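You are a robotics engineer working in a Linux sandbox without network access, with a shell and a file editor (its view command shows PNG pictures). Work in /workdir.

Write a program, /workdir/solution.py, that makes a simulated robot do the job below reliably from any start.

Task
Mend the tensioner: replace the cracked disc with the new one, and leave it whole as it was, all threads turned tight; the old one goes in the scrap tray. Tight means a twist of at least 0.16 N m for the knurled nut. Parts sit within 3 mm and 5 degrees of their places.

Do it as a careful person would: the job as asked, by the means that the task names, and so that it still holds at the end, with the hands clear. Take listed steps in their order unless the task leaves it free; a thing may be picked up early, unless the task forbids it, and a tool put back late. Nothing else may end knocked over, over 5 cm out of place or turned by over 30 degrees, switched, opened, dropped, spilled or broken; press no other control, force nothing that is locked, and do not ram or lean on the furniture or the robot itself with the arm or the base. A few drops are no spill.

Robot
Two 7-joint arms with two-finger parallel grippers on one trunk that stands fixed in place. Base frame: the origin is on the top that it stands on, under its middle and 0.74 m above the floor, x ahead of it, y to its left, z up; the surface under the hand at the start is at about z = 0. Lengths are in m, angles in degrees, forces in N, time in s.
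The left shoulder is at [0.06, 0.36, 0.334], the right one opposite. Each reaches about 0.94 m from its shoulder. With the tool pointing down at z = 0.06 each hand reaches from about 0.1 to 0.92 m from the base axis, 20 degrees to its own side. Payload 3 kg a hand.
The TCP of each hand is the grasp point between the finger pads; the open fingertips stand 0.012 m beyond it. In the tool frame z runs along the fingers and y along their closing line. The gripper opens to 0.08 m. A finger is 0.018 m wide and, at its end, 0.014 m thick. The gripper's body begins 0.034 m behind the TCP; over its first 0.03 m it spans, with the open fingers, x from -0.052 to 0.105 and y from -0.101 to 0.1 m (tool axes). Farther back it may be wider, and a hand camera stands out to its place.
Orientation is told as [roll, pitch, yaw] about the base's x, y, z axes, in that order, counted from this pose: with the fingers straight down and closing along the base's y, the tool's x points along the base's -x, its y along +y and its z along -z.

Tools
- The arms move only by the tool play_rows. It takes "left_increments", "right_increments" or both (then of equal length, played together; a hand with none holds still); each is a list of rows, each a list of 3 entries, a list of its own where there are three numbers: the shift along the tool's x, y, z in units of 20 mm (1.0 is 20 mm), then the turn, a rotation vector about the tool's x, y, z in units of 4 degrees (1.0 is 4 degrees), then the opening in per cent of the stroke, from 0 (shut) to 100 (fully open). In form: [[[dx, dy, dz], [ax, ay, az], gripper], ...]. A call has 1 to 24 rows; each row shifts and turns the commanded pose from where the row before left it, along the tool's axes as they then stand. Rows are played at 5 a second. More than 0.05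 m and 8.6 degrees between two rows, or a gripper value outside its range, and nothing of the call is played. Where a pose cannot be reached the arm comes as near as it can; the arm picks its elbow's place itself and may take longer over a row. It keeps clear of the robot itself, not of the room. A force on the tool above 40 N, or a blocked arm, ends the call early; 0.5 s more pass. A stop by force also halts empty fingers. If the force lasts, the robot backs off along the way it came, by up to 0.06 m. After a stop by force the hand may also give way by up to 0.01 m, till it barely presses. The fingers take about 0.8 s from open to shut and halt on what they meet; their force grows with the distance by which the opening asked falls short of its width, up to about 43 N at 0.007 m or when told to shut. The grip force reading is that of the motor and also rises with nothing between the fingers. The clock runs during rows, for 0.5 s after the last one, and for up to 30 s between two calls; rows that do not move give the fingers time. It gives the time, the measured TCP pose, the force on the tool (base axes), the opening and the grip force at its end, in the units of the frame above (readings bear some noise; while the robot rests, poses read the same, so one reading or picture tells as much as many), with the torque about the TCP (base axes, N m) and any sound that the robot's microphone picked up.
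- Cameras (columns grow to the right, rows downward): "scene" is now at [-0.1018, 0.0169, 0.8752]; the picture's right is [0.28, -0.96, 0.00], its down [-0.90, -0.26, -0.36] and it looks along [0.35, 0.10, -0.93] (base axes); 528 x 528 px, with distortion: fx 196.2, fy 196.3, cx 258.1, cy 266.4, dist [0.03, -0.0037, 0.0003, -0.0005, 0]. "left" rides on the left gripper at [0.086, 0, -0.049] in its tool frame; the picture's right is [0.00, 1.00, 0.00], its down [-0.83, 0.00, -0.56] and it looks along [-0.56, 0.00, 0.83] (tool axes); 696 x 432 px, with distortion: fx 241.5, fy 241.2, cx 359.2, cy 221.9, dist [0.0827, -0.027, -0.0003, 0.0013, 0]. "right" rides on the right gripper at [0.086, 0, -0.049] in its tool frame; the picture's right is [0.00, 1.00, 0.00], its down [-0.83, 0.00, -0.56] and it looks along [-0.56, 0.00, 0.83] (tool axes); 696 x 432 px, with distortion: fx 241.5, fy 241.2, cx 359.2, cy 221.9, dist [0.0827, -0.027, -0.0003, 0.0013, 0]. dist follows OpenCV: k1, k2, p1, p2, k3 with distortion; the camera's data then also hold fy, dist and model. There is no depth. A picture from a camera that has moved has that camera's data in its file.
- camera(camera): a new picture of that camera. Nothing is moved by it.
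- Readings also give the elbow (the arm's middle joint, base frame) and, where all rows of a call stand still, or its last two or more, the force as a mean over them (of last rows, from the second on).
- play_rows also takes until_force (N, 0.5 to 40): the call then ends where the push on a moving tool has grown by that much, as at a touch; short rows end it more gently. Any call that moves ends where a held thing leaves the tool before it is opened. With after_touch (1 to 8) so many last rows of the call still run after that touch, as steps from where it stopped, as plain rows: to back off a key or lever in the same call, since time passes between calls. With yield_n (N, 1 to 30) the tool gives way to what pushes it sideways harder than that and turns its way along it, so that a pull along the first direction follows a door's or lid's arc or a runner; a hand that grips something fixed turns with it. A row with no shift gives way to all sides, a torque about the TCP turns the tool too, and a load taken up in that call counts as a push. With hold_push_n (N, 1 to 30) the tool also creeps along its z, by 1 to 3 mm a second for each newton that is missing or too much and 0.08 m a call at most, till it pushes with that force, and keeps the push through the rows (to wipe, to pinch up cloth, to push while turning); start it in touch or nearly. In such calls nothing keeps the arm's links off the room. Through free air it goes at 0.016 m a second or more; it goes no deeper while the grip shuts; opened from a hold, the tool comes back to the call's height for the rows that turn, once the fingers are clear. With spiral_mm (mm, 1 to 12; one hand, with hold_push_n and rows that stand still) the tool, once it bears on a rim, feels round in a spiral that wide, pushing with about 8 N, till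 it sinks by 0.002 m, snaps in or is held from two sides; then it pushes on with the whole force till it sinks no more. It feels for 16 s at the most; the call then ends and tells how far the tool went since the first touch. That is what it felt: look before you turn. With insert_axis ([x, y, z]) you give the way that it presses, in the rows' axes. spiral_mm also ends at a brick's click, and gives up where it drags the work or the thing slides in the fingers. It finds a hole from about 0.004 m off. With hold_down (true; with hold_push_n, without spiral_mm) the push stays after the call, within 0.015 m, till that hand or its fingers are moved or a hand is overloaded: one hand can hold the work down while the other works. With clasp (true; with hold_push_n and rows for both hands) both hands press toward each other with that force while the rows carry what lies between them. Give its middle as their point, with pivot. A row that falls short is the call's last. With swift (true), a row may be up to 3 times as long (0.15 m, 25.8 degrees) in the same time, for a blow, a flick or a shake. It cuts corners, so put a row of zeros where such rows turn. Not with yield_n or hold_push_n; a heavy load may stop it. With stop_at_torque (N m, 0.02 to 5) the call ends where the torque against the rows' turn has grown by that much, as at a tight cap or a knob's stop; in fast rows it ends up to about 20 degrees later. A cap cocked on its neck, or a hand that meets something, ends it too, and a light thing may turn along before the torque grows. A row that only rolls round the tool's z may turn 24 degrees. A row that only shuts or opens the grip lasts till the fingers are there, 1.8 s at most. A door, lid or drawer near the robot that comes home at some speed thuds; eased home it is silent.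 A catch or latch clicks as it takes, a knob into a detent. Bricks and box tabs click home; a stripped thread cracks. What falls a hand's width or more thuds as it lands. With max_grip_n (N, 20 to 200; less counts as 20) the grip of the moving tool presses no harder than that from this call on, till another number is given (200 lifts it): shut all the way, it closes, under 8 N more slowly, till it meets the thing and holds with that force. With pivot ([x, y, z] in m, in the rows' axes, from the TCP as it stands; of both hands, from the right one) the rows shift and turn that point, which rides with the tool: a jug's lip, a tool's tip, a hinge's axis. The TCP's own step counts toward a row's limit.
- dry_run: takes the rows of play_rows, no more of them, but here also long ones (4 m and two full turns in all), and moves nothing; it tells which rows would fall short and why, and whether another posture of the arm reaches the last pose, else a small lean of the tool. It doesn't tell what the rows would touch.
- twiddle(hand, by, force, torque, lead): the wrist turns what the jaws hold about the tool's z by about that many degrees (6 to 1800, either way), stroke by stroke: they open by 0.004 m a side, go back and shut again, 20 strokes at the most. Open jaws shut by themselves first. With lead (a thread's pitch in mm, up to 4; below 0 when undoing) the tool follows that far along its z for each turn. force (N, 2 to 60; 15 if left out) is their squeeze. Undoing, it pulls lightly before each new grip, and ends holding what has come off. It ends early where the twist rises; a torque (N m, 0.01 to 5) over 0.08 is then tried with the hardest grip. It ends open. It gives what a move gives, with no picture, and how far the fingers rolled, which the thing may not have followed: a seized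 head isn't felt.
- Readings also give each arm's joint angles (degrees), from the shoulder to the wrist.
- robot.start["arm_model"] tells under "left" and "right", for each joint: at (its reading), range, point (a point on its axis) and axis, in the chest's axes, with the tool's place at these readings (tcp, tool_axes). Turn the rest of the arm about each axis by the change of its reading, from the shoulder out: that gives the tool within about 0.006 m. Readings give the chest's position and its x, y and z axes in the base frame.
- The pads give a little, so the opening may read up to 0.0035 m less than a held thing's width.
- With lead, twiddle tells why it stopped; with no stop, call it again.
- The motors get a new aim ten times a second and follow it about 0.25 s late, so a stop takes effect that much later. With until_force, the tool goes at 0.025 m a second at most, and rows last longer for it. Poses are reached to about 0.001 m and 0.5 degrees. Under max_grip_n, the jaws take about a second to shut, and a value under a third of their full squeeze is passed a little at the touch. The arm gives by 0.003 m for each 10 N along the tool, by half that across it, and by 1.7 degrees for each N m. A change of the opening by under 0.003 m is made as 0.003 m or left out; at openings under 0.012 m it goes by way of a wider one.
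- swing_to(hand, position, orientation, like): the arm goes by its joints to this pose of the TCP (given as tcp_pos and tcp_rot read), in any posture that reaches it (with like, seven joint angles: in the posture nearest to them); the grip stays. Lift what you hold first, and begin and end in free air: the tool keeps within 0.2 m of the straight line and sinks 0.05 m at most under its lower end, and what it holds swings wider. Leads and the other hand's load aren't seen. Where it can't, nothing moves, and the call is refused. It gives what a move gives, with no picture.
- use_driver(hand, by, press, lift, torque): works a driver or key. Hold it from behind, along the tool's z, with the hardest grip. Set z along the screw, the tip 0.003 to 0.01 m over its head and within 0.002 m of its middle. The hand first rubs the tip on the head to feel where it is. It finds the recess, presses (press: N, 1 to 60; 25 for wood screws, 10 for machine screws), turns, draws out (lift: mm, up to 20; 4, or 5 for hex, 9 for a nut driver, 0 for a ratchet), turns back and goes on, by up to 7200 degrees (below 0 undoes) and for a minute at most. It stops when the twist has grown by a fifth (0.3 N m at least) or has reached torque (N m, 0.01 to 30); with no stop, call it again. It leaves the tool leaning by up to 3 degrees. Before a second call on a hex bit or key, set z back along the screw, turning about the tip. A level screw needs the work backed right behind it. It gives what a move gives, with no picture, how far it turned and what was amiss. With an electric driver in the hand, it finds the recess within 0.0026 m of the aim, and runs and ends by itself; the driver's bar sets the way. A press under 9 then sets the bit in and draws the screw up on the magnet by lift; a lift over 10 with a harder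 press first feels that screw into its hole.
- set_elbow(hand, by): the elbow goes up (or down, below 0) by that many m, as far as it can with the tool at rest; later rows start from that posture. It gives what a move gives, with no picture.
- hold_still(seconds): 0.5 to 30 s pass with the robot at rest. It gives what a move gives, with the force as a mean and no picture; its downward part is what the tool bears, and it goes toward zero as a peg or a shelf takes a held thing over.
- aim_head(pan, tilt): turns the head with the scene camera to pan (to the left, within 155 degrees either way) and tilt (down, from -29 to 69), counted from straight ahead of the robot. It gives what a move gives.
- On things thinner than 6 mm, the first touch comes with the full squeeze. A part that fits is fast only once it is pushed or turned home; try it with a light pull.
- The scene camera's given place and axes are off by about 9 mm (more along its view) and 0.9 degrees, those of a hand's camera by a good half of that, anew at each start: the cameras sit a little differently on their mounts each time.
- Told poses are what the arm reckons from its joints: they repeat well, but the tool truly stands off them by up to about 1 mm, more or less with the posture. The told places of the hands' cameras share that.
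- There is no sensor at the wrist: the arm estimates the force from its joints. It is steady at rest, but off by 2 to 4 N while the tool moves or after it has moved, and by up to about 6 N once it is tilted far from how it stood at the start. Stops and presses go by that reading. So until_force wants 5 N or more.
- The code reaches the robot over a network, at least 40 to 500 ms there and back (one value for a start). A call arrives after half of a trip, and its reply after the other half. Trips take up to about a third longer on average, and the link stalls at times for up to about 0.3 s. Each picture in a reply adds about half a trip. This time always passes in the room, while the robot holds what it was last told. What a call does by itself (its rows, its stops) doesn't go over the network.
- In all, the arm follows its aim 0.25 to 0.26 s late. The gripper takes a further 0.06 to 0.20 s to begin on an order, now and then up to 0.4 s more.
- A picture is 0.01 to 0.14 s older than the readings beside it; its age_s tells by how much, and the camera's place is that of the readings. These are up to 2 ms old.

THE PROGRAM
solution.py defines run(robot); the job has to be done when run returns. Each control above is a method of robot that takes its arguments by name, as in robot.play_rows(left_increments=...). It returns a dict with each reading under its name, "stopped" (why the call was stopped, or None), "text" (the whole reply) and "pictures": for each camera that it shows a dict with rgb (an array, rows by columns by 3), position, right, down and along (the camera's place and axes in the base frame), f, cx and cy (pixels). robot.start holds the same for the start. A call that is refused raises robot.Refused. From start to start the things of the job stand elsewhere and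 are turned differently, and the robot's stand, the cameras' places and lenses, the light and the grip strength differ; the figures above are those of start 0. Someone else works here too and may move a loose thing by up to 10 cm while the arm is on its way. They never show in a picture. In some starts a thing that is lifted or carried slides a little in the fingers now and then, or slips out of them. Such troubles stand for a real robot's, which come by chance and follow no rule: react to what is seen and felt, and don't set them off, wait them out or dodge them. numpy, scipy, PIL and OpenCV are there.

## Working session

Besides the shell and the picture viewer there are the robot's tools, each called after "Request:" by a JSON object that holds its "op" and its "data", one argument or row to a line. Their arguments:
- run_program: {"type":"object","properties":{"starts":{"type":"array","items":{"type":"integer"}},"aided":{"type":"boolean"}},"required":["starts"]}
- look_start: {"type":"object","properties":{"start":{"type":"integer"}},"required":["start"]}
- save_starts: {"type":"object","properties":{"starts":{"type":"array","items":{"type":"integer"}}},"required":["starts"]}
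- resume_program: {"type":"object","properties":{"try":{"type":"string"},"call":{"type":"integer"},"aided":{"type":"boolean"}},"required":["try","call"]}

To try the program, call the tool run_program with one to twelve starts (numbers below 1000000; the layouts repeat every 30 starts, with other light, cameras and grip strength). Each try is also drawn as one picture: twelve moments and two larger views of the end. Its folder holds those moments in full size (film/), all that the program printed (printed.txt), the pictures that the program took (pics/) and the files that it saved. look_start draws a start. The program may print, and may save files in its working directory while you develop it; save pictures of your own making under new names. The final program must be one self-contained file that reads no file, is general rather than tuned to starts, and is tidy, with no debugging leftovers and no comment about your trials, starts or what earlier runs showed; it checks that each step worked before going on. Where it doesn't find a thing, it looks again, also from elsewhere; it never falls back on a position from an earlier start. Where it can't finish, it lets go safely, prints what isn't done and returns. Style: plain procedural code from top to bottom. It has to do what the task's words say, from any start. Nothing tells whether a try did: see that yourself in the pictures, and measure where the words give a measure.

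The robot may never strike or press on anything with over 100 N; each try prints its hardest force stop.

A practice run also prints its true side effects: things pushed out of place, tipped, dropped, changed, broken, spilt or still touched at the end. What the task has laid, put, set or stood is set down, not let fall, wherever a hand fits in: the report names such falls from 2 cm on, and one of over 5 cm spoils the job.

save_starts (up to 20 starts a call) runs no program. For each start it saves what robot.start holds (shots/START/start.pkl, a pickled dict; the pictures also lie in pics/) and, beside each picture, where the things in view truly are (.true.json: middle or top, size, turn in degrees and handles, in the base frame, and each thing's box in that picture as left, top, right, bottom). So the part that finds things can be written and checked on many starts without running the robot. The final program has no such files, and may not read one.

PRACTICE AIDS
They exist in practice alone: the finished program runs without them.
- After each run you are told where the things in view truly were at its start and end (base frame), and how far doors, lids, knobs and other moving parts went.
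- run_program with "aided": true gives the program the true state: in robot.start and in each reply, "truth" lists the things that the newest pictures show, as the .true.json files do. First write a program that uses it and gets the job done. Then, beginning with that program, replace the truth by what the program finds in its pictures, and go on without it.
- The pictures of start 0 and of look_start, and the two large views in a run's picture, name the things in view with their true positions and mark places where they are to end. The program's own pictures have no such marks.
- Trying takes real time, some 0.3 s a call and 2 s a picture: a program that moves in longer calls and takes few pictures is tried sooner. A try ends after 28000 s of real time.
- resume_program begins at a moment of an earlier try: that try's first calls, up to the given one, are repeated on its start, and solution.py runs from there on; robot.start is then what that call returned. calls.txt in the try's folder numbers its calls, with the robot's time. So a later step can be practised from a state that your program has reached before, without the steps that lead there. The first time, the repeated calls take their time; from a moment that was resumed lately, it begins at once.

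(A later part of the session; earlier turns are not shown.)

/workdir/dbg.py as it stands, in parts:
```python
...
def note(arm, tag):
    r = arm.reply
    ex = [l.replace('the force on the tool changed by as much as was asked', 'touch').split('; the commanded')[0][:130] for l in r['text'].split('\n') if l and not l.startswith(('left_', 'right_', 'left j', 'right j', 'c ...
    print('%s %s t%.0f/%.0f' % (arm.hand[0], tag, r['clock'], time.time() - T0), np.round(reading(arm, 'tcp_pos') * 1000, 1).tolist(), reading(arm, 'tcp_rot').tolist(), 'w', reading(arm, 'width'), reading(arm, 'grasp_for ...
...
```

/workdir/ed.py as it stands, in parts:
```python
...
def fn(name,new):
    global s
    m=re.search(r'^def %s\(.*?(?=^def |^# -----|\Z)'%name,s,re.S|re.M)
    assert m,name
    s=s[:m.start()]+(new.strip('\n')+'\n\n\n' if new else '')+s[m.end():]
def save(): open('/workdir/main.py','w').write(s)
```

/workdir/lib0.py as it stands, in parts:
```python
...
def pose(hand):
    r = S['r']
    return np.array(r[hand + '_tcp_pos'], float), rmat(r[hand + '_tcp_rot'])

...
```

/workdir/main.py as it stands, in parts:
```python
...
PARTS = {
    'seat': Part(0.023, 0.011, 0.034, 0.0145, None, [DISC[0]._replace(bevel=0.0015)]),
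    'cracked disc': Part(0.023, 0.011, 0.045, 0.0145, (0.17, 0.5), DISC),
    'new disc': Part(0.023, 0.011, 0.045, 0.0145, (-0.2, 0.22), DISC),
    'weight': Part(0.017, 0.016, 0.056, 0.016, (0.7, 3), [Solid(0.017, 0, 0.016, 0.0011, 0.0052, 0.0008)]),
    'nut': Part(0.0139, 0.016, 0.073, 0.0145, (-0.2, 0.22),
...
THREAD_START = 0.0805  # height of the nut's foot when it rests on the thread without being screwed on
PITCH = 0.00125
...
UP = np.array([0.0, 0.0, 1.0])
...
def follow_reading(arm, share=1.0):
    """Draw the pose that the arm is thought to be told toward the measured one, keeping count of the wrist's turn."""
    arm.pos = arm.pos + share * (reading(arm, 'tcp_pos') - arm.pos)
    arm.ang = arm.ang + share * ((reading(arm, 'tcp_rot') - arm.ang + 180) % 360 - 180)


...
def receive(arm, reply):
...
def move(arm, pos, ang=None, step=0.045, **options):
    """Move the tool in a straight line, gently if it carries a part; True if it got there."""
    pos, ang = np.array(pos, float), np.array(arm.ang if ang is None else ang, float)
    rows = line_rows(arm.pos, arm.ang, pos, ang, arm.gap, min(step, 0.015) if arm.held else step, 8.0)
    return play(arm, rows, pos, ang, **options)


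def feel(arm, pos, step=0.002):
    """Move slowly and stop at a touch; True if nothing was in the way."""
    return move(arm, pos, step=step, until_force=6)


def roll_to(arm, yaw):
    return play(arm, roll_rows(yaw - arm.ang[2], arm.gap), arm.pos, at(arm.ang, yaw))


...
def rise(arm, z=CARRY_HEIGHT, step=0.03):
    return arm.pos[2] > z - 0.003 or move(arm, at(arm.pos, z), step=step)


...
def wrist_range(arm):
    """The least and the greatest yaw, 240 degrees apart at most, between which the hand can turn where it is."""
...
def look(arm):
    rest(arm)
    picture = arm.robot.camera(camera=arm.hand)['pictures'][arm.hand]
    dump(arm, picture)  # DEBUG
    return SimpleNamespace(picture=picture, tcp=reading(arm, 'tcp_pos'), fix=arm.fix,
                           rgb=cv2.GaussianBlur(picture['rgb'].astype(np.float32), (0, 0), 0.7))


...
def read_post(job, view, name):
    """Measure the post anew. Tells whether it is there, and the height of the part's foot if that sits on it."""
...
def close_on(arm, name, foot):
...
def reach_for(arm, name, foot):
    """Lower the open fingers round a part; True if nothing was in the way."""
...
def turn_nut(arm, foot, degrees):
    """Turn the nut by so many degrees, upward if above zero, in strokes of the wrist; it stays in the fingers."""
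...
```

```bash
cd /workdir && sed -n 840,1300p main.py
```

```text
    ruled_out = []
    for _ in range(16):
        if name in job.on_post:
            choose_arm(job, job.slabs['base'], goal)
            foot = see_post(job, name)[1]
            if foot is not None:
                return upright(at(job.slabs['base'], foot))
            job.on_post.remove(name)
        elif name in job.places:
            guess = job.places.pop(name)
            choose_arm(job, guess, goal)
            try:
                hover(job, name, guess)
                pose = find_near(job, look(job.arm), name, guess)
            except Trouble:
                pose = None
            if pose is None:
                ruled_out.append(guess)
                continue
            job.places[name] = floor_under(job, middle(name, pose))
            if apart(job.places[name], guess) < 0.006:
                return pose
            if apart(job.places[name], guess) > 0.025:
                survey(job, [])
        elif survey(job, [name], ruled_out) is None:
            job.on_post.add(name)
            ruled_out.clear()
    raise Trouble('could not find the ' + name)


def close_on(arm, name, foot):
    set_gap(arm, 2 * PARTS[name].radius - 0.007)
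    rest(arm)
    arm.held = name if grips(arm, name) else None
    arm.grip = reading(arm, 'tcp_pos')[2] - foot
    note(arm, 'closed on ' + name)  # DEBUG
    return arm.held is not None


def release(arm, name):
    arm.held = None
    set_gap(arm, open_gap(name) - 0.003)


def reach_for(arm, name, foot):
    """Lower the open fingers round a part; True if nothing was in the way."""
    pos = foot + UP * PARTS[name].grip
    set_gap(arm, open_gap(name))
    if not feel(arm, pos, 0.004):
        return False
    settle(arm, pos)
    return True


def grip_foot(name, pose):
    """Where the foot of an upright part would be that is gripped at the same place as this one."""
    return middle(name, pose) - UP * (PARTS[name].grip - 0.004 if is_askew(pose) else PARTS[name].height / 2)


def look_closely(job, name, pose):
    """Measure a loose part once more, from just above it; returns its pose, or None if it isn't there."""
    arm, part, spot = job.arm, PARTS[name], floor_under(job, middle(name, pose))
    set_gap(arm, open_gap(name))
    if not move(arm, grip_foot(name, pose) + UP * (part.grip + 0.035), step=0.025):
        return None
    view = look(arm)
    flat_score, flat = fit_flat(view, name, spot, 0.006)
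    score, other = fit_askew(job, view, name, spot) if is_askew(pose) else search(view, part.solids, flat, 0.006, ANY_WAY, 0.012)
    print('   near', name, '%.2f %.2f' % (score, flat_score), np.round(flat[:3] * 1000, 1), round(lean_of(flat)), other is not None and (np.round(other[:3] * 1000, 1), round(lean_of(other))))  # DEBUG
    if score > max(flat_score + 0.1, GOOD_MATCH) and middle(name, other)[2] > part.height / 2 - 0.002:
        if is_askew(other) or abs(other[2] - flat[2]) > 0.004:
            return other
    return flat if flat_score > GOOD_MATCH else None


def take_loose(job, name, pose):
    """Grip a loose part; True if it is upright in the fingers. Any other is righted and put down, to be taken anew."""
    arm, part = job.arm, PARTS[name]
    pose = look_closely(job, name, pose)
    if pose is not None and is_askew(pose):
        hover(job, name, grip_foot(name, pose), bearing=math.degrees(math.atan2(-pose[3], pose[4])))
        pose = look_closely(job, name, pose)
    if pose is None:
        return False
    job.places[name] = floor_under(job, middle(name, pose))
    foot = grip_foot(name, pose)
    move(arm, at(foot, arm.pos[2]))
    if not reach_for(arm, name, foot):
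        if not is_askew(pose) or arm.pos[2] > foot[2] + part.grip + 0.012:
            return False
        move(arm, arm.pos + UP * 0.002)
    if not close_on(arm, name, foot[2]):
        return False
    outward = at(foot[:2] - job.slabs['base'][:2], 0)
    under_seat = part.radius + PARTS['seat'].radius + 0.003 - np.linalg.norm(outward)
    if under_seat > 0:
        move(arm, arm.pos + under_seat * outward / np.linalg.norm(outward) + UP * 0.001, step=0.003)

    x, _, z = tilt(pose).apply(UP) @ axes(arm.ang)
    pitch = (math.degrees(math.atan2(x, -z)) + 70) % 180 - 70  # of the hand, at which the part would be level
    if abs(pitch) > ASKEW:
        park(job, name, float(np.clip(pitch, LEAST_PITCH, MOST_PITCH)))
    elif name == 'nut' and z > 0:
        turn_over(job, name)
        park(job, name)
    return arm.held is not None


def turn_over(job, name):
    """Pass the held part to the other hand, which takes it from the far side and so holds it the other way up."""
    giver, taker = sorted(job.arms, key=lambda arm: arm is not job.arm)
    between = 2 * PARTS[name].grip - PARTS[name].height

    def facing(arm, back):
        return MEETING + (0, arm.side * back, 0), (-90 * arm.side, 45 * arm.side, 0)

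    swing(giver, READY)
    move(giver, *facing(giver, 0))
    note(giver, 'offers')  # DEBUG
    try:
        taker.gap = open_gap(name)
        move(taker, *facing(taker, between + 0.04))
        feel(taker, facing(taker, between)[0], 0.004)
        rest(giver)
        if close_on(taker, name, taker.pos[2] - PARTS[name].grip):
            job.arm = taker
    finally:
        idle = giver if job.arm is taker else taker
        release(idle, name)
        move(idle, *facing(idle, 0.15))
        swing(idle, ASIDE)


def turn_nut(arm, foot, degrees):
    """Turn the nut by so many degrees, upward if above zero, in strokes of the wrist; it stays in the fingers."""
    low, high = wrist_range(arm)
    strokes = math.ceil(abs(degrees) / (high - low))
    each = degrees / strokes
    start = low if degrees > 0 else high
    wide, push = open_gap('nut') - 0.003, 0.0 if degrees > 0 else 0.0012
    for i in range(strokes):
        z = min(foot + i * each / 360 * PITCH, THREAD_START) + PARTS['nut'].grip
        arm.gap = 0.0 if i == 0 and foot < PARTS['nut'].home + PITCH else 2 * PARTS['nut'].radius - 0.005
        rows = [row(wide), row(wide, (0, 0, arm.pos[2] - z))] + roll_rows(start - arm.ang[2], wide)
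        rows += [row(arm.gap), row(arm.gap, (0, 0, push))] + roll_rows(each, arm.gap)
        done = play(arm, rows, at(arm.pos, z - push), at(arm.ang, start + each))
        if i in (0, strokes - 1): note(arm, 'stroke %d of %d by %.0f' % (i, strokes, each))  # DEBUG
        if not done or not grips(arm, 'nut'):
            return False
    return True


def take_from_post(job, name, pose):
    """Grip a part on the post, unscrewing it if it is the nut, and draw it clear; True if it is in the fingers."""
    arm, foot = job.arm, pose[:3]
    if not reach_for(arm, name, foot):
        return False
    screwed_on = (THREAD_START - foot[2]) / PITCH * 360 if name == 'nut' else 0
    if screwed_on > 200 and not turn_nut(arm, foot[2], screwed_on + 200):
        return False
    if not close_on(arm, name, max(foot[2], THREAD_START) if name == 'nut' else foot[2]):
        return False
    gripped_at = arm.pos
    if not feel(arm, gripped_at + UP * 0.008):
        move(arm, gripped_at)
        if name == 'nut':
            release(arm, name)
            turn_nut(arm, THREAD_START, 220)
        return False
    rise(arm, step=0.012)
    there, left_on = read_post(job, look(arm), name)
    if there and left_on is None:
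        return True
    feel(arm, gripped_at)  # what lay under the part has come along with it
    return False


def pick(job, name, goal):
    for _ in range(8):
        pose = locate(job, name, goal)
        if (take_from_post if name in job.on_post else take_loose)(job, name, pose):
            job.on_post.discard(name)
            job.places.pop(name, None)
            rise(job.arm)
            return
        release(job.arm, name)
        rise(job.arm)
    raise Trouble('could not take hold of the ' + name)


def set_down(job, name, foot):
    """Lower the held part from over this place till it touches, and let go; True if it is then seen to lie there."""
    arm, pos = job.arm, foot + UP * PARTS[name].grip
    move(arm, pos + UP * 0.035, step=0.025)
    if feel(arm, pos + UP * (0.008 if abs(arm.ang[1]) < 5 else 0.02), 0.005):
        feel(arm, pos - UP * 0.003, 0.0015)
    note(arm, 'set down ' + name)  # DEBUG
    release(arm, name)
    rise(arm, pos[2] + 0.06)
    view = look(arm)
    seen = find_flat(job, view, name, find_bores(view))
    job.places[name] = foot if seen is None else floor_under(job, seen)
    return seen is not None and apart(seen, foot) < 0.02


def park(job, name, pitch=0):
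    spot = free_spot(job, name)
    hover(job, name, spot, pitch)
    set_down(job, name, spot)
    return True


def scrap(job, name):
    for _ in range(4):
        spot = at(job.slabs['tray'], SLABS['tray'].floor)
        hover(job, name, spot)
        place = find_slab(look(job.arm), job.arm.table, 'tray')
        if place is None:
            find_again(job, 'tray')
            continue
        job.slabs['tray'] = place
        if apart(place, spot) < 0.008:
            move(job.arm, at(place, CARRY_HEIGHT))
            return set_down(job, name, at(place, spot[2]))
    raise Trouble('the scrap tray could not be made out')


def circle(arm, radius):
    """Press down a little and go once round a small circle, so that a bore which has caught on an edge drops past it."""
    press = np.array([0, 0, 0.0025])
    ring = [press + radius * np.array([math.cos(a), math.sin(a), 0]) for a in np.linspace(0, 2 * np.pi, 11)]
    steps = np.diff([np.zeros(3), press, *ring, press], axis=0)
    play(arm, [row(arm.gap, step) for step in steps], arm.pos - press, arm.ang)
    note(arm, 'circled %.1f' % (1000 * radius))  # DEBUG


def slide_down(arm, bottom):
    """Lower the held part along the post till the TCP is at this height; True if it got there."""
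    caught_at, radius = math.inf, 0.0
    while True:
        feel(arm, at(arm.pos, bottom - 0.002))
        if arm.pos[2] < bottom + 0.002:
            return True
        radius = 0.0008 if arm.pos[2] < caught_at - 0.002 else radius + 0.0005
        if radius > 0.002:
            return False
        caught_at = min(caught_at, arm.pos[2])
        circle(arm, radius)


def put_on_post(job, name):
    """Slide the held part down the post and let go; True if it is then seen to sit where it should."""
    arm = job.arm
    seat = THREAD_START if name == 'nut' else PARTS[name].home
    if apart(job.slabs['base'], arm.shoulder) < TOO_NEAR:
        return not park(job, name)
    for _ in range(3):
        view, _ = see_post(job, name)
        held = read_grip(arm, view)
        if held is None or lean_of(held) > 8:
            return not park(job, name)
        level = tilt(held).inv() if lean_of(held) > 2 else Rotation.identity()
        tcp_from_foot = level.apply(view.tcp - held[:3])
        roll, pitch, _ = (level * Rotation.from_euler('xyz', arm.ang, degrees=True)).as_euler('xyz', degrees=True)
        above = at(job.slabs['base'], POST_TOP + 0.004) + tcp_from_foot
        move(arm, above, (roll, pitch, arm.ang[2]), step=0.015)
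        settle(arm, above)
        note(arm, 'above post')  # DEBUG
        if slide_down(arm, seat + tcp_from_foot[2]):
            note(arm, 'pressed %s to %.4f' % (name, reading(arm, 'tcp_pos')[2] - tcp_from_foot[2]))  # DEBUG
            release(arm, name)
            job.on_post.add(name)
            move(arm, at(arm.pos, CARRY_HEIGHT), (0, 0, arm.ang[2]), step=0.03)
            foot = see_post(job, name)[1]
            return foot is not None and foot < seat + 0.002
        move(arm, at(arm.pos, above[2]), step=0.012)
        move(arm, at(arm.pos, CARRY_HEIGHT), (0, 0, arm.ang[2]))
    return not park(job, name)


def transfer(job, name, deliver, slab):
    """Take the part from wherever it is and deliver it at or beside that flat thing, beginning anew if it gets away."""
    for _ in range(8):
        try:
            pick(job, name, job.slabs[slab])
            if deliver(job, name):
                return
        except Slipped:
            if apart(job.arm.pos, job.slabs['base']) < 0.06:
                job.on_post.add(name)
            else:
                job.places[name] = floor_under(job, job.arm.pos)
            release(job.arm, name)
    raise Trouble('the %s could not be brought to its place' % name)


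def tighten(job):
    """Run the nut down in long strokes till it is nearly home, then turn it tight by feel."""
    nut = PARTS['nut']
    torques = [0.22, 0.22, 0.19, 0.19]
    for _ in range(8):
        foot = locate(job, 'nut', job.slabs['base'])[:3]
        arm = job.arm
        if 'nut' not in job.on_post or foot[2] > THREAD_START + 0.002:
            transfer(job, 'nut', put_on_post, 'base')
            continue
        to_go = (min(foot[2], THREAD_START) - nut.home) / PITCH * 360
        tight = False
        if not reach_for(arm, 'nut', foot):
            pass
        elif to_go > 450:
            turn_nut(arm, foot[2], 180 - to_go)
        elif torques:
            roll_to(arm, np.mean(wrist_range(arm)))
            receive(arm, job.robot.twiddle(hand=arm.hand, by=480, force=15, torque=torques.pop(0), lead=1000 * PITCH))
            note(arm, 'twiddled')  # DEBUG
            follow_reading(arm)
            tight = 'rose to the torque' in arm.reply['text']
        release(arm, 'nut')
        move(arm, at(arm.pos, CARRY_HEIGHT), (0, 0, arm.ang[2]), step=0.03)
        if tight:
            foot = see_post(job, 'nut')[1]
            if foot is not None and foot < nut.home + 0.0015:
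                return
    raise Trouble('the nut could not be turned tight')


def is_scrapped(job):
    return outside('tray', job.slabs['tray'], locate(job, 'cracked disc', job.slabs['tray'])) < -0.015


def scrap_cracked_disc(job):
    try:
        transfer(job, 'cracked disc', scrap, 'tray')
    except Trouble:
        if job.arm.held or not is_scrapped(job):  # one that fell into a corner of the tray can't be gripped, nor need it be
            raise


def check_scrap(job):
    if not is_scrapped(job):
        scrap_cracked_disc(job)


def let_go(job):
    """Put down what the hand holds, on the table if it can get there, and open the fingers."""
    arm = job.arm
    try:
        if arm.held:
            park(job, arm.held)
    except (Trouble, Slipped, job.robot.Refused):
        name, arm.held = arm.held, None
        if name:
            feel(arm, at(arm.pos, PARTS[name].grip), 0.003)
    set_gap(arm, min(reading(arm, 'width') + 0.01, 0.08))


def run(robot):
    job = SimpleNamespace(robot=robot, arms=[new_arm(robot, 'left'), new_arm(robot, 'right')], arm=None,
                          slabs={}, walls=np.zeros((0, 4)), places={}, on_post={'cracked disc', 'weight', 'nut'})
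    for arm in job.arms:
        move(arm, at(arm.pos, 0.35), (0, 0, 0))
    for arm in sorted(job.arms, key=lambda arm: -arm.side * arm.pos[1]):
        swing(arm, ASIDE)

    steps = [('take the nut off', transfer, 'nut', park, 'base'),
             ('take the weight off', transfer, 'weight', park, 'base'),
             ('put the cracked disc in the scrap tray', scrap_cracked_disc),
             ('fit the new disc', transfer, 'new disc', put_on_post, 'base'),
             ('fit the weight', transfer, 'weight', put_on_post, 'base'),
             ('fit the nut', transfer, 'nut', put_on_post, 'base'),
             ('turn the nut tight', tighten),
             ('check the scrap tray', check_scrap)]
    try:
        for arm in job.arms:
            use_arm(job, arm)
            calibrate(job)
        while steps:
            _, step, *details = steps[0]
            step(job, *details)
            steps.pop(0)
        print('The tensioner is mended, its nut is tight, and the cracked disc lies in the scrap tray.')
    except (Trouble, robot.Refused) as trouble:
        print('Stopped: %s. Not done: %s.' % (trouble, '; '.join(step[0] for step in steps)))
        let_go(job)
    swing(job.arm, ASIDE)
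```

```bash
cd /workdir && for f in dbg.py exp_slip.py exp_nut.py exp_resume.py mkres.py build.sh lg.sh ed.py; do echo "=== $f"; cat $f; done; ls runs | tail -30
```

```text
=== dbg.py


import pickle, time
T0 = time.time()
COUNT = [0]
def note(arm, tag):
    r = arm.reply
    ex = [l.replace('the force on the tool changed by as much as was asked', 'touch').split('; the commanded')[0][:130] for l in r['text'].split('\n') if l and not l.startswith(('left_', 'right_', 'left j', 'right j', 'chest', 'head', 'clock'))]
    print('%s %s t%.0f/%.0f' % (arm.hand[0], tag, r['clock'], time.time() - T0), np.round(reading(arm, 'tcp_pos') * 1000, 1).tolist(), reading(arm, 'tcp_rot').tolist(), 'w', reading(arm, 'width'), reading(arm, 'grasp_force'), 'F', reading(arm, 'force').tolist(), ex or '')
def dump(arm, picture):
    COUNT[0] += 1
    print('  v%02d t%.0f' % (COUNT[0], arm.reply['clock']), np.round(reading(arm, 'tcp_pos') * 1000).tolist(), round(reading(arm, 'tcp_rot')[2]))
    d = dict(pictures={arm.hand: picture}, truth=arm.reply.get('truth'), hand=arm.hand, fix=arm.fix, table=arm.table, held=arm.held, reading={k: v for k, v in arm.reply.items() if k not in ('pictures', 'truth')})
    pickle.dump(d, open('v%02d_view.pkl' % COUNT[0], 'wb'))
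import builtins
def print(*a, **k):
    with open('log.txt', 'a') as f: builtins.print(*a, **k, file=f)
    if str(a[0]).startswith(('The tens', 'Stopped')): builtins.print(*a, 'real %.0f s' % (time.time() - T0))
=== exp_slip.py

RNG = [None]; LEFT = [3]; FLIP = [False]
_play, _run, _park = play, run, park
def play(arm, rows, pos, ang, **options):
    if arm.held and LEFT[0] and not options and apart(pos, arm.pos) > 0.05 and pos[2] < 0.13 and arm.pos[2] < 0.13 and abs(ang[1]) < 5 and RNG[0].random() < 0.55:
        LEFT[0] -= 1
        k = int(RNG[0].integers(0, min(len(rows), 20)))
        rows = [list(r) for r in rows[:k + 2]]
        for r in rows[k:]: r[2] = (2 * PARTS[arm.held].radius + 0.01) / 0.0008
        print('INJECT', arm.held, k, 'of', len(rows))
    return _play(arm, rows, pos, ang, **options)
def park(job, name, pitch=0):
    if name == 'nut' and FLIP[0]:
        FLIP[0] = False
        print('INJECT flip')
        turn_over(job, name)
    return _park(job, name, pitch)
class Proxy:
    def __init__(s, r): s.r = r; s.last = {}
    def __getattr__(s, n): return getattr(s.r, n)
    def camera(s, **k):
        r = s.r.camera(**k)
        for t in r.get('truth') or []:
            if t['name'] in ('knurled nut', 'brass weight', 'cracked disc', 'disc'):
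                now = (t['centre'], t['tilt'])
                if s.last.get(t['name'], now) != now and t['centre'][2] < 0.1: print('      TRUE', t['name'], *now)
                s.last[t['name']] = now
        return r
def run(robot):
    post = [t for t in robot.start['truth'] if t['name'] == 'tensioner base'][0]['centre']
    RNG[0] = np.random.default_rng(int(post[0] * 1e4) + SEED)
    FLIP[0] = RNG[0].random() < PFLIP
    _run(Proxy(robot))
=== exp_nut.py
def run(robot):
    job = resumed(Proxy(robot), '020_start9', 'left', 0)
    arm = job.arm
    rng = np.random.default_rng(0)
    release(arm, 'nut')
    for k in range(7):
        try:
            pick(job, 'nut', job.slabs['base'])
            view, _ = see_post(job, 'nut')
            z = rng.uniform(0.098, 0.112)
            move(arm, at(arm.pos, 0.108)); feel(arm, at(arm.pos, z))
            print('INJECT at', z)
        except Slipped: print('real slip')
        release(arm, 'nut'); rise(arm); job.on_post.add('nut')
        T = {t['name']: t for t in robot.camera(camera='left')['truth']}
        builtins.print(k, [(T[n]['centre'], T[n]['yaw'], T[n]['tilt']) for n in ('tensioner base', 'knurled nut') if n in T])
=== exp_resume.py

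def resumed(robot, run, hand, upto):
    import glob
    job = SimpleNamespace(robot=robot, arms=[new_arm(robot, 'left'), new_arm(robot, 'right')], arm=None,
                          slabs={}, walls=np.zeros((0, 4)), places={}, on_post={'cracked disc', 'weight', 'nut'})
    for arm in job.arms:
        arm.gap = float(reading(arm, 'width')); arm.fix[:] = FIX[arm.hand]; arm.table = np.array(TABLE[arm.hand])
        if arm.hand == hand: job.arm = arm
    job.slabs = {k: np.array(v) for k, v in SLABS0.items()}
    return job
=== mkres.py
# prints the constants that a resumed harness needs
__name__='x'
exec(open('/workdir/tmp/t29.py').read())
run=sys.argv[1]; FIX={}; TABLE={}
for f in sorted(glob.glob(f'runs/{run}/v*_view.pkl')):
    d=pickle.load(open(f,'rb'))
    if np.any(d['fix']): FIX[d['hand']]=d['fix'].tolist(); TABLE[d['hand']]=d['table'].tolist()
for l in open(f'runs/{run}/log.txt'):
    m=re.match(r'   calibrated (\w+) \[(.*?)\] \[(.*?)\]',l)
    if m and m.group(1) not in FIX: FIX[m.group(1)]=[float(x)/1000 for x in m.group(2).split()]+[math.radians(float(x)) for x in m.group(3).split()]; TABLE[m.group(1)]=d['table'].tolist()
print('FIX =',FIX); print('TABLE =',TABLE); print('SLABS0 =',{k:v.tolist() for k,v in jobfor(run,d).slabs.items()})
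=== build.sh
#!/bin/bash
cd /workdir
if [ "$1" = final ]; then grep -v '# DEBUG' main.py > solution.py; else cat main.py dbg.py > solution.py; fi
python3 -m py_compile solution.py && wc -l solution.py
=== lg.sh
#!/bin/bash
# lg.sh run from_pattern nlines
grep -v -E "^   slab|stroke|^ -?[0-9]|swung" runs/$1/log.txt | awk -v p="$2" -v k="${4:-1}" '$0 ~ p {c++} c>=k' | head -${3:-40} | sed -E 's/ F \[[^]]*\]//; s/\(right hand\)|\(left hand\)//; s/\/[0-9]+ \[/ [/; s/array//' | cut -c1-170
=== ed.py
import re
s=open('/workdir/main.py').read()
def rep(a,b,n=1):
    global s
    assert s.count(a)>=1, a
    assert n==0 or s.count(a)==n, (a,s.count(a))
    s=s.replace(a,b)
def fn(name,new):
    global s
    m=re.search(r'^def %s\(.*?(?=^def |^# -----|\Z)'%name,s,re.S|re.M)
    assert m,name
    s=s[:m.start()]+(new.strip('\n')+'\n\n\n' if new else '')+s[m.end():]
def save(): open('/workdir/main.py','w').write(s)
016_start4
016_start5
016_start6
016_start8
017_start30
017_start35
018_start31
018_start32
018_start33
018_start34
018_start36
018_start37
018_start39
018_start65
019_start0
019_start2
019_start3
019_start6
019_start7
019_start8
020_start0
020_start10
020_start2
020_start3
020_start6
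020_start7
020_start8
020_start9
021_start2
022_start9
```

```bash
cd /workdir && cat runs/022_start9/log.txt | cut -c1-220 | head -150
```

```text
  v01 t180 [133.0, -61.0, 125.0] 34
   post nut 0.89 [133.3 -61. ] 0.0805 bare 0.79 home 0.63
      foot 0.0806
l closed on nut t186/469 [133.1, -61.0, 95.5] [0.2, -0.3, 33.5] w 0.0266 43.3 F [0.1, -0.3, -0.5] 
l stop t187/474 [133.1, -61.0, 95.5] [0.2, -0.3, 33.5] w 0.0266 43.6 F [0.2, -0.2, -0.7] ['stopped in row 3 (left hand): touch']
l stroke 0 of 1 by 220 t195/504 [133.7, -60.6, 94.8] [0.1, -0.1, 23.2] w 0.0274 34.7 F [0.6, 2.1, -0.4] 
      TRUE brass weight [0.132, -0.061, 0.064] 0
      TRUE knurled nut [0.132, -0.061, 0.088] 0
      TRUE cracked disc [0.132, -0.061, 0.05] 0
  v02 t198 [134.0, -61.0, 125.0] 23
   post nut 0.92 [133.2 -60.9] 0.0805 bare 0.75 home 0.65
      foot 0.0806
l closed on nut t206/530 [133.3, -60.7, 94.8] [0.1, -0.1, 23.2] w 0.0274 42.7 F [-0.2, 0.6, -0.6] 
l stop t207/537 [133.3, -60.7, 94.8] [0.1, -0.1, 23.2] w 0.0274 42.1 F [0.1, 0.4, 0.1] ['stopped in row 3 (left hand): touch']
l stroke 0 of 1 by 220 t215/572 [132.9, -61.0, 95.3] [0.0, -0.1, 13.7] w 0.0266 26.2 F [-2.6, -0.3, -0.1] 
      TRUE knurled nut [0.133, -0.061, 0.088] 0
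  v03 t218 [134.0, -61.0, 125.0] 13
   post nut 0.89 [133.4 -61. ] 0.0805 bare 0.76 home 0.61
      foot 0.0808
l closed on nut t227/602 [132.6, -60.8, 94.4] [0.0, -0.1, 13.2] w 0.0266 43.1 F [0.3, 1.1, -0.4] 
  v04 t231 [132.0, -61.0, 125.0] 13
   post nut 0.86 [133.  -61.1] None bare 0.86 home 0.58
  v05 t232 [132.0, -61.0, 125.0] 13
   post nut 0.86 [133.  -61.1] None bare 0.86 home 0.55
INJECT at 0.10691746362250036
      TRUE knurled nut [0.132, -0.061, 0.088] 0
  v06 t238 [133.0, -61.0, 125.0] 13
   post nut 0.90 [133.2 -61. ] 0.0805 bare 0.73 home 0.60
      foot 0.0807
l closed on nut t244/654 [133.6, -60.8, 95.2] [0.1, -0.1, 13.2] w 0.0266 42.6 F [1.3, 0.4, -0.4] 
l stop t245/659 [133.6, -60.8, 95.2] [0.1, -0.1, 13.1] w 0.0266 43.4 F [0.8, -0.5, -1.4] ['stopped in row 2 (left hand): touch']
l stroke 0 of 1 by 220 t253/693 [132.1, -61.2, 95.3] [0.1, 0.1, 13.5] w 0.0274 33.8 F [-4.2, -0.9, -1.0] 
      TRUE knurled nut [0.133, -0.061, 0.088] 0
  v07 t256 [134.0, -61.0, 125.0] 13
   post nut 0.89 [133.6 -61.1] 0.0805 bare 0.81 home 0.62
      foot 0.0808
l closed on nut t262/719 [133.6, -61.3, 95.5] [0.2, 0.0, 13.1] w 0.0274 42.9 F [0.5, 0.8, -0.8] 
  v08 t266 [134.0, -60.0, 125.0] 13
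   post nut 0.86 [133. -61.] None bare 0.86 home 0.59
  v09 t268 [134.0, -60.0, 125.0] 13
   post nut 0.83 [133.  -60.9] None bare 0.83 home 0.59
INJECT at 0.10177701399269419
      TRUE knurled nut [0.132, -0.061, 0.088] 0
  v10 t273 [134.0, -61.0, 125.0] 13
   post nut 0.91 [133.4 -61. ] 0.0805 bare 0.82 home 0.65
      foot 0.0807
l closed on nut t283/772 [133.4, -60.8, 95.6] [0.2, 0.0, 13.4] w 0.027 42.5 F [-0.2, -0.8, -1.7] 
l stop t284/778 [133.4, -60.7, 95.6] [0.2, 0.0, 13.4] w 0.027 43.4 F [-0.7, -0.1, -1.2] ['stopped in row 3 (left hand): touch']
l stroke 0 of 1 by 220 t292/814 [132.6, -61.0, 95.1] [0.1, -0.1, 13.4] w 0.027 33.9 F [-1.2, 0.7, -0.9] 
      TRUE knurled nut [0.133, -0.061, 0.088] 0
  v11 t295 [133.0, -61.0, 125.0] 13
   post nut 0.88 [133.3 -61.2] 0.0805 bare 0.72 home 0.62
      foot 0.0807
l closed on nut t301/841 [133.5, -60.9, 95.2] [0.1, -0.1, 13.4] w 0.027 43.1 F [0.9, -0.1, -0.7] 
  v12 t305 [133.0, -61.0, 125.0] 13
   post nut 0.86 [133.1 -61.2] None bare 0.86 home 0.56
  v13 t306 [133.0, -61.0, 125.0] 13
   post nut 0.84 [133.1 -61.1] None bare 0.84 home 0.56
INJECT at 0.09857362933510673
      TRUE knurled nut [0.132, -0.061, 0.088] 0
  v14 t312 [134.0, -61.0, 125.0] 13
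   post nut 0.86 [133.2 -61. ] 0.0805 bare 0.73 home 0.62
      foot 0.0806
l closed on nut t319/891 [133.6, -60.8, 95.4] [0.1, -0.1, 13.4] w 0.027 43.1 F [0.6, -0.1, -0.6] 
l stop t320/897 [133.6, -60.8, 95.4] [0.1, -0.1, 13.4] w 0.027 43.7 F [0.7, -0.1, -0.8] ['stopped in row 3 (left hand): touch']
l stroke 0 of 1 by 220 t329/936 [133.6, -61.6, 94.8] [0.1, -0.3, 12.9] w 0.0266 25.7 F [0.9, 2.0, -2.0] 
      TRUE brass weight [0.133, -0.062, 0.064] 0
      TRUE knurled nut [0.133, -0.062, 0.088] 0
      TRUE cracked disc [0.133, -0.062, 0.05] 0
  v15 t332 [133.0, -61.0, 125.0] 13
   post nut 0.93 [133.5 -61.7] 0.0805 bare 0.74 home 0.63
      foot 0.0806
l closed on nut t338/965 [133.3, -61.8, 95.4] [0.2, -0.3, 13.4] w 0.0266 42.8 F [1.3, 0.6, -1.2] 
l stop t339/973 [133.2, -61.7, 95.4] [0.2, -0.3, 13.4] w 0.0266 43.8 F [0.7, 0.5, -1.5] ['stopped in row 3 (left hand): touch']
l stroke 0 of 1 by 220 t347/1008 [133.2, -61.9, 95.2] [0.1, 0.0, 13.6] w 0.027 33.4 F [-3.2, -0.1, -0.2] 
  v16 t350 [134.0, -62.0, 125.0] 13
   post nut 0.87 [133.6 -62. ] 0.0805 bare 0.73 home 0.60
      foot 0.0807
l closed on nut t360/1035 [133.3, -61.9, 95.2] [0.1, 0.0, 13.1] w 0.027 42.7 F [0.5, 1.2, 0.7] 
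  v17 t363 [133.0, -62.0, 124.0] 13
   post nut 0.86 [133.3 -62.1] None bare 0.86 home 0.58
  v18 t365 [133.0, -62.0, 124.0] 13
   post nut 0.85 [133.3 -62.1] None bare 0.85 home 0.57
INJECT at 0.09823138689739941
      TRUE knurled nut [0.133, -0.062, 0.088] 0
  v19 t371 [133.0, -62.0, 125.0] 13
   post nut 0.91 [133.5 -61.8] 0.0805 bare 0.75 home 0.65
      foot 0.0806
l closed on nut t377/1081 [133.6, -61.7, 95.1] [0.2, 0.0, 13.3] w 0.027 42.2 F [1.4, 0.2, -0.1] 
l stop t378/1087 [133.6, -61.7, 95.1] [0.2, 0.0, 13.3] w 0.027 42.7 F [1.6, 0.4, -0.2] ['stopped in row 3 (left hand): touch']
l stroke 0 of 1 by 220 t386/1120 [134.3, -61.4, 95.1] [0.0, 0.0, 13.0] w 0.0274 42.6 F [0.3, 2.4, -0.5] 
      TRUE brass weight [0.132, -0.062, 0.064] 0
      TRUE knurled nut [0.132, -0.062, 0.088] 0
      TRUE cracked disc [0.132, -0.062, 0.05] 0
  v20 t389 [133.0, -61.0, 125.0] 13
   post nut 0.93 [133.1 -61.8] 0.0805 bare 0.79 home 0.64
      foot 0.0806
l closed on nut t396/1148 [132.8, -61.6, 95.4] [0.1, -0.2, 13.4] w 0.0274 43.5 F [1.0, 0.3, -0.7] 
l stop t397/1154 [132.8, -61.6, 95.4] [0.2, -0.2, 13.4] w 0.0274 43.3 F [0.8, -0.3, -1.5] ['stopped in row 2 (left hand): touch']
l stroke 0 of 1 by 220 t405/1189 [132.5, -61.8, 95.3] [0.2, -0.1, 13.7] w 0.027 34.4 F [-3.0, 1.4, -0.8] 
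  v21 t408 [133.0, -62.0, 125.0] 13
   post nut 0.89 [133.1 -61.9] 0.0805 bare 0.75 home 0.62
      foot 0.0807
l closed on nut t414/1212 [133.0, -62.0, 95.5] [0.2, -0.1, 13.2] w 0.0266 43.1 F [1.3, 0.2, 0.1] 
  v22 t417 [132.0, -62.0, 125.0] 13
   post nut 0.87 [132.7 -62. ] None bare 0.87 home 0.60
  v23 t419 [132.0, -62.0, 125.0] 13
   post nut 0.84 [132.7 -62. ] None bare 0.84 home 0.60
INJECT at 0.10938578334880382
      TRUE knurled nut [0.132, -0.062, 0.088] 0
  v24 t424 [133.0, -62.0, 125.0] 13
   post nut 0.89 [133.1 -61.7] 0.0805 bare 0.78 home 0.66
      foot 0.0806
l closed on nut t430/1253 [132.9, -61.6, 94.8] [0.2, -0.1, 13.1] w 0.0266 42.8 F [1.0, -0.2, -0.8] 
l stop t431/1259 [132.8, -61.8, 95.0] [0.2, -0.1, 13.1] w 0.0266 42.7 F [0.3, -0.4, -1.6] ['stopped in row 3 (left hand): touch']
l stroke 0 of 1 by 220 t439/1297 [132.1, -61.7, 95.1] [0.1, 0.1, 13.7] w 0.0266 25.9 F [-1.6, 0.1, -1.4] 
      TRUE knurled nut [0.133, -0.062, 0.088] 0
  v25 t442 [133.0, -62.0, 125.0] 13
   post nut 0.90 [133.1 -61.8] 0.0805 bare 0.81 home 0.66
      foot 0.0807
l closed on nut t448/1325 [133.1, -62.0, 95.2] [0.1, 0.1, 13.1] w 0.0266 43.2 F [2.2, 0.7, -1.4] 
  v26 t451 [133.0, -62.0, 125.0] 13
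   post nut 0.87 [132.9 -62.2] None bare 0.87 home 0.61
  v27 t453 [133.0, -62.0, 125.0] 13
   post nut 0.89 [132.9 -62.2] None bare 0.89 home 0.61
INJECT at 0.11077857808188811
      TRUE knurled nut [0.132, -0.062, 0.088] 0
  v28 t458 [133.0, -62.0, 125.0] 13
   post nut 0.92 [133.  -62.2] 0.0805 bare 0.84 home 0.67
      foot 0.0805
l closed on nut t468/1382 [133.2, -61.9, 94.5] [0.2, 0.0, 13.1] w 0.0266 43.4 F [-0.7, 1.2, -1.5] 
  v29 t472 [133.0, -62.0, 124.0] 13
   post nut 0.84 [132.9 -62. ] None bare 0.84 home 0.58
  v30 t473 [133.0, -62.0, 124.0] 13
   post nut 0.85 [133. -62.] None bare 0.85 home 0.61
INJECT at 0.10649290086074052
```

```bash
cd /workdir && sed -n '/SLIPPED nut/,$p' runs/020_start9/log.txt | head -40 | cut -c1-220; cat runs/022_start9/printed.txt | cut -c1-200; cat runs/020_start9/calls.txt | sed -n 60,125p | cut -c1-160
```

```text
l SLIPPED nut t178/501 [132.9, -61.0, 124.8] [0.1, -0.3, 33.5] w 0.0204 0.1 F [0.0, -0.1, -2.0] 
      TRUE brass weight [0.133, -0.061, 0.064] 0
      TRUE knurled nut [0.133, -0.061, 0.088] 0
      TRUE cracked disc [0.133, -0.061, 0.05] 0
  v12 t180 [133.0, -61.0, 125.0] 34
   post nut 0.89 [133.4 -60.9] 0.0805 bare 0.79 home 0.62
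      foot 0.0806
l stroke 0 of 1 by 200 t192/532 [134.0, -62.5, 95.3] [0.0, -0.3, 3.3] w 0.0274 44.2 F [-0.8, -4.0, -1.4] 
l closed on nut t194/543 [134.0, -62.5, 95.3] [-0.1, -0.3, 3.3] w 0.027 44.2 F [0.1, 1.6, -1.3] 
l stop t195/549 [134.0, -62.0, 95.3] [-0.1, -0.3, 3.3] w 0.027 44.1 F [0.3, 1.7, -1.0] ['stopped in row 2 (left hand): touch']
      TRUE brass weight [0.135, -0.062, 0.064] 0
      TRUE knurled nut [0.135, -0.062, 0.088] 0
      TRUE cracked disc [0.135, -0.062, 0.05] 0
  v13 t199 [134.0, -61.0, 125.0] 3
   post nut 0.89 [135.5 -61.9] 0.0805 bare 0.77 home 0.62
      foot 0.0807
l stroke 0 of 1 by 200 t212/593 [135.7, -62.0, 94.5] [0.0, 0.0, 2.8] w 0.0274 44.2 F [2.3, 2.7, -1.5] 
l closed on nut t213/603 [135.7, -62.0, 94.5] [0.0, 0.0, 2.8] w 0.0274 43.9 F [2.6, 2.6, -1.5] 
l stop t214/608 [135.7, -62.0, 94.4] [0.0, 0.0, 3.1] w 0.0274 44.3 F [1.0, 1.1, -1.3] ['stopped in row 3 (left hand): touch']
  v14 t218 [135.0, -62.0, 124.0] 3
   post nut 0.93 [135.4 -62.2] 0.0805 bare 0.77 home 0.63
      foot 0.0807
l stroke 0 of 1 by 200 t228/649 [135.0, -61.9, 95.2] [0.2, 0.0, 3.3] w 0.0266 43.7 F [1.8, 1.0, -0.8] 
l closed on nut t230/660 [135.1, -61.9, 95.2] [0.2, 0.0, 3.1] w 0.0266 43.7 F [1.7, 0.9, -0.8] 
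  v15 t233 [136.0, -61.0, 125.0] 3
   post nut 0.89 [135.6 -62. ] None bare 0.89 home 0.62
INJECT flip
l offers t240/688 [349.8, 0.5, 300.4] [-90.0, 44.9, 0.1] w 0.0266 44.1 F [1.1, 3.3, -1.9] 
r closed on nut t249/709 [349.9, -12.8, 300.3] [89.8, -44.8, 0.1] w 0.0266 42.7 F [-1.7, -3.9, 0.5] 
l swung [-2.900e+01 -2.460e+01  1.000e-01  1.413e+02 -2.000e-01  6.320e+01
 -2.890e+01] t258/727 [420.4, 559.4, 349.9] [0.2, 0.0, -0.1] w 0.0366 0.1 F [0.7, -0.3, -1.3] 
r hover nut clear 1.00 t264/743 [305.5, -59.0, 125.0] [0.2, -0.2, 0.1] w 0.0266 42.7 F [-1.0, -2.0, 1.8] 
r stop t270/755 [305.5, -59.0, 14.4] [0.2, -0.1, 0.1] w 0.0266 43.1 F [0.0, -1.3, 3.6] ['stopped in row 8 (right hand): touch']
r set down nut t270/755 [305.5, -59.0, 14.4] [0.2, -0.1, 0.1] w 0.0266 43.1 F [0.0, -1.3, 3.6] ['stopped in row 8 (right hand): touch']
  v16 t273 [305.0, -59.0, 74.0] 0
   find nut 8 0.55 [304.8 -59.1  16. ] 180
r swung [-28.9 -24.6  -0.2 141.3   0.   63.2 -29.2] t280/769 [419.9, -560.3, 350.1] [0.1, -0.1, 0.1] w 0.0366 0.0 F [-0.6, -2.1, 2.4] 
l swung [ 54.8 -20.8   1.3 138.    0.8  62.7  55.6] t285/776 [300.2, -0.2, 349.5] [-0.2, 0.1, -0.1] w 0.0366 0.2 F [1.2, 0.4, -1.5] 
l hover weight clear 1.00 t288/781 [135.4, -61.2, 124.9] [0.4, 0.0, 0.0] w 0.0366 0.1 F [0.0, -0.4, -0.4] 
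  v17 t290 [136.0, -61.0, 125.0] 0
0 [([0.132, -0.061, 0.043], -78.0, 0), ([0.132, -0.061, 0.088], -60.0, 0)]
1 [([0.132, -0.061, 0.043], -78.0, 0), ([0.132, -0.061, 0.088], 160.0, 0)]
2 [([0.132, -0.061, 0.043], -78.0, 0), ([0.132, -0.061, 0.088], 20.0, 0)]
3 [([0.133, -0.062, 0.043], -73.0, 0), ([0.133, -0.062, 0.088], -114.0, 0)]
4 [([0.132, -0.062, 0.043], -66.0, 0), ([0.132, -0.062, 0.088], 113.0, 0)]
5 [([0.132, -0.062, 0.043], -66.0, 0), ([0.132, -0.062, 0.088], -30.0, 0)]
6 [([0.132, -0.062, 0.043], -66.0, 0), ([0.132, -0.062, 0.088], -30.0, 0)]
60 96.7 s swing_to
61 96.8 s dry_run
62 98.3 s play_rows
63 99.7 s play_rows
64 100.8 s hold_still
65 100.8 s camera
66 102.4 s play_rows
67 104.9 s play_rows
68 105.0 s dry_run
69 105.0 s dry_run
70 111.0 s play_rows
71 117.7 s play_rows
72 124.4 s play_rows
73 131.2 s play_rows
74 138.5 s play_rows
75 144.8 s play_rows
76 151.6 s play_rows
77 158.4 s play_rows
78 165.2 s play_rows
79 172.0 s play_rows
80 173.2 s play_rows
81 174.3 s hold_still
82 175.8 s play_rows
83 176.8 s play_rows
84 177.8 s hold_still
85 178.8 s play_rows
86 179.8 s hold_still
87 179.9 s camera
88 181.7 s play_rows
89 183.8 s play_rows
90 184.6 s play_rows
91 185.3 s play_rows
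92 186.1 s play_rows
93 186.1 s dry_run
94 186.2 s dry_run
95 192.0 s play_rows
96 193.2 s play_rows
97 194.3 s hold_still
98 195.2 s play_rows
99 196.0 s play_rows
100 197.0 s play_rows
101 197.9 s play_rows
102 198.9 s hold_still
103 199.0 s camera
104 200.8 s play_rows
105 202.9 s play_rows
106 203.7 s play_rows
107 204.4 s play_rows
108 205.2 s play_rows
109 205.9 s play_rows
110 206.0 s dry_run
111 206.1 s dry_run
112 211.6 s play_rows
113 212.4 s play_rows
114 213.4 s hold_still
115 214.5 s play_rows
116 215.2 s play_rows
117 216.2 s play_rows
118 217.1 s play_rows
119 218.2 s hold_still
120 218.2 s camera
121 220.0 s play_rows
122 222.2 s play_rows
123 222.2 s dry_run
124 222.3 s dry_run
125 228.0 s play_rows
```

```bash
cd /workdir && diff <(sed -n '/^def turn_nut/,/^def pick/p' old/main_v2.py) <(sed -n '/^def turn_nut/,/^def pick/p' main.py)
```

```text
10c10
<         arm.gap = 0.0 if degrees > 0 and i == 0 else 2 * PARTS['nut'].radius - 0.005
---
>         arm.gap = 0.0 if i == 0 and foot < PARTS['nut'].home + PITCH else 2 * PARTS['nut'].radius - 0.005
20c20
< def take_from_post(job, name, foot):
---
> def take_from_post(job, name, pose):
22c22
<     arm = job.arm
---
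>     arm, foot = job.arm, pose[:3]
25c25,26
<     if name == 'nut' and not turn_nut(arm, foot[2], max(THREAD_START - foot[2], 0) / PITCH * 360 + 200):
---
>     screwed_on = (THREAD_START - foot[2]) / PITCH * 360 if name == 'nut' else 0
>     if screwed_on > 200 and not turn_nut(arm, foot[2], screwed_on + 200):
31a33,35
>         if name == 'nut':
>             release(arm, name)
>             turn_nut(arm, THREAD_START, 220)
```

```bash
cd /workdir && cp main.py old/main_v3a.py && cat > tmp/e1.py <<'EOF'
exec(open('/workdir/ed.py').read())
fn('take_from_post', '''
def unscrew(arm, foot):
    """Run the nut up in long strokes till it is nearly off, and take the last turn by feel."""
    to_go = (THREAD_START - foot) / PITCH * 360
    if to_go > 200:
        return turn_nut(arm, foot, to_go + 200)
    roll_to(arm, np.mean(wrist_range(arm)))
    receive(arm, arm.robot.twiddle(hand=arm.hand, by=-720, force=15, lead=-1000 * PITCH))
    note(arm, 'twiddled off')  # DEBUG
    follow_reading(arm)
    return True


def take_from_post(job, name, pose):
    """Grip a part on the post, unscrewing it if it is the nut, and draw it clear; True if it is in the fingers."""
    arm, foot = job.arm, pose[:3]
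    if not reach_for(arm, name, foot):
        return False
    if name == 'nut' and not unscrew(arm, foot[2]):
        return False
    if not close_on(arm, name, arm.pos[2] - PARTS[name].grip if name == 'nut' else foot[2]):
        return False
    gripped_at = arm.pos
    if not feel(arm, gripped_at + UP * 0.008):
        move(arm, gripped_at)
        return False
    rise(arm, step=0.012)
    there, left_on = read_post(job, look(arm), name)
    if there and left_on is None:
        return True
    feel(arm, gripped_at)  # what lay under the part has come along with it
    return False
''')
save()
EOF
python3 tmp/e1.py && sed -i 's/range(7)/range(6)/' exp_nut.py && (cat main.py dbg.py; echo "SEED, PFLIP = 0, 0"; cat exp_slip.py; echo "LEFT[0] = 0"; python3 mkres.py 020_start9; cat exp_resume.py exp_nut.py) > solution.py && python3 -m py_compile solution.py
```

```text
(no output)
```

Request:
{"op": "resume_program", "data": {
  "try": "020_start9",
  "call": 84,
  "aided": true
}}

```text
start 9: the program ran to its end; ended at 848 s after 191 calls; force stops 0; side effects: none; picture: runs/023_start9/film.png
truly, at the start (base frame, m): tensioner base middle [0.132, -0.062, 0.043], turned -80.0 degrees; disc middle [0.258, -0.182, 0.014], turned -57.0 degrees; brass weight middle [0.132, -0.062, 0.064], turned -80.0 degrees; knurled nut middle [0.132, -0.062, 0.081], turned -80.0 degrees; cracked disc middle [0.132, -0.062, 0.05], turned -80.0 degrees; scrap tin top [0.237, 0.143, 0.004], turned -98.0 degrees; tensioner leaflet middle [0.481, 0.028, 0.133], turned -81.0 degrees; tensioner parts board middle [0.227, -0.255, 0.008], turned -87.0 degrees
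truly, at the end (base frame, m): tensioner base middle [0.133, -0.06, 0.043], turned -76.0 degrees; seat plate middle [0.132, -0.061, 0.039], turned -76.0 degrees; disc middle [0.258, -0.182, 0.014], turned -57.0 degrees; brass weight middle [0.132, -0.061, 0.064], turned -76.0 degrees; knurled nut middle [0.133, -0.06, 0.088], turned -70.0 degrees; cracked disc middle [0.132, -0.061, 0.05], turned -76.0 degrees; scrap tin top [0.237, 0.143, 0.004], turned -98.0 degrees; tensioner parts board middle [0.227, -0.255, 0.008], turned -87.0 degrees; scrap tray middle [0.237, 0.143, 0.013], turned -98.0 degrees; tensioner leaflet middle [0.481, 0.028, 0.133], turned -81.0 degrees
0 [([0.132, -0.061, 0.043], -79.0, 0), ([0.132, -0.061, 0.088], 120.0, 0)]
1 [([0.132, -0.061, 0.043], -78.0, 0), ([0.132, -0.061, 0.088], -60.0, 0)]
2 [([0.132, -0.061, 0.043], -78.0, 0), ([0.132, -0.061, 0.088], -145.0, 0)]
3 [([0.132, -0.061, 0.043], -77.0, 0), ([0.132, -0.061, 0.088], -100.0, 0)]
4 [([0.132, -0.061, 0.043], -77.0, 0), ([0.132, -0.061, 0.088], 6.0, 0)]
5 [([0.133, -0.06, 0.043], -76.0, 0), ([0.133, -0.06, 0.088], -70.0, 0)]
```

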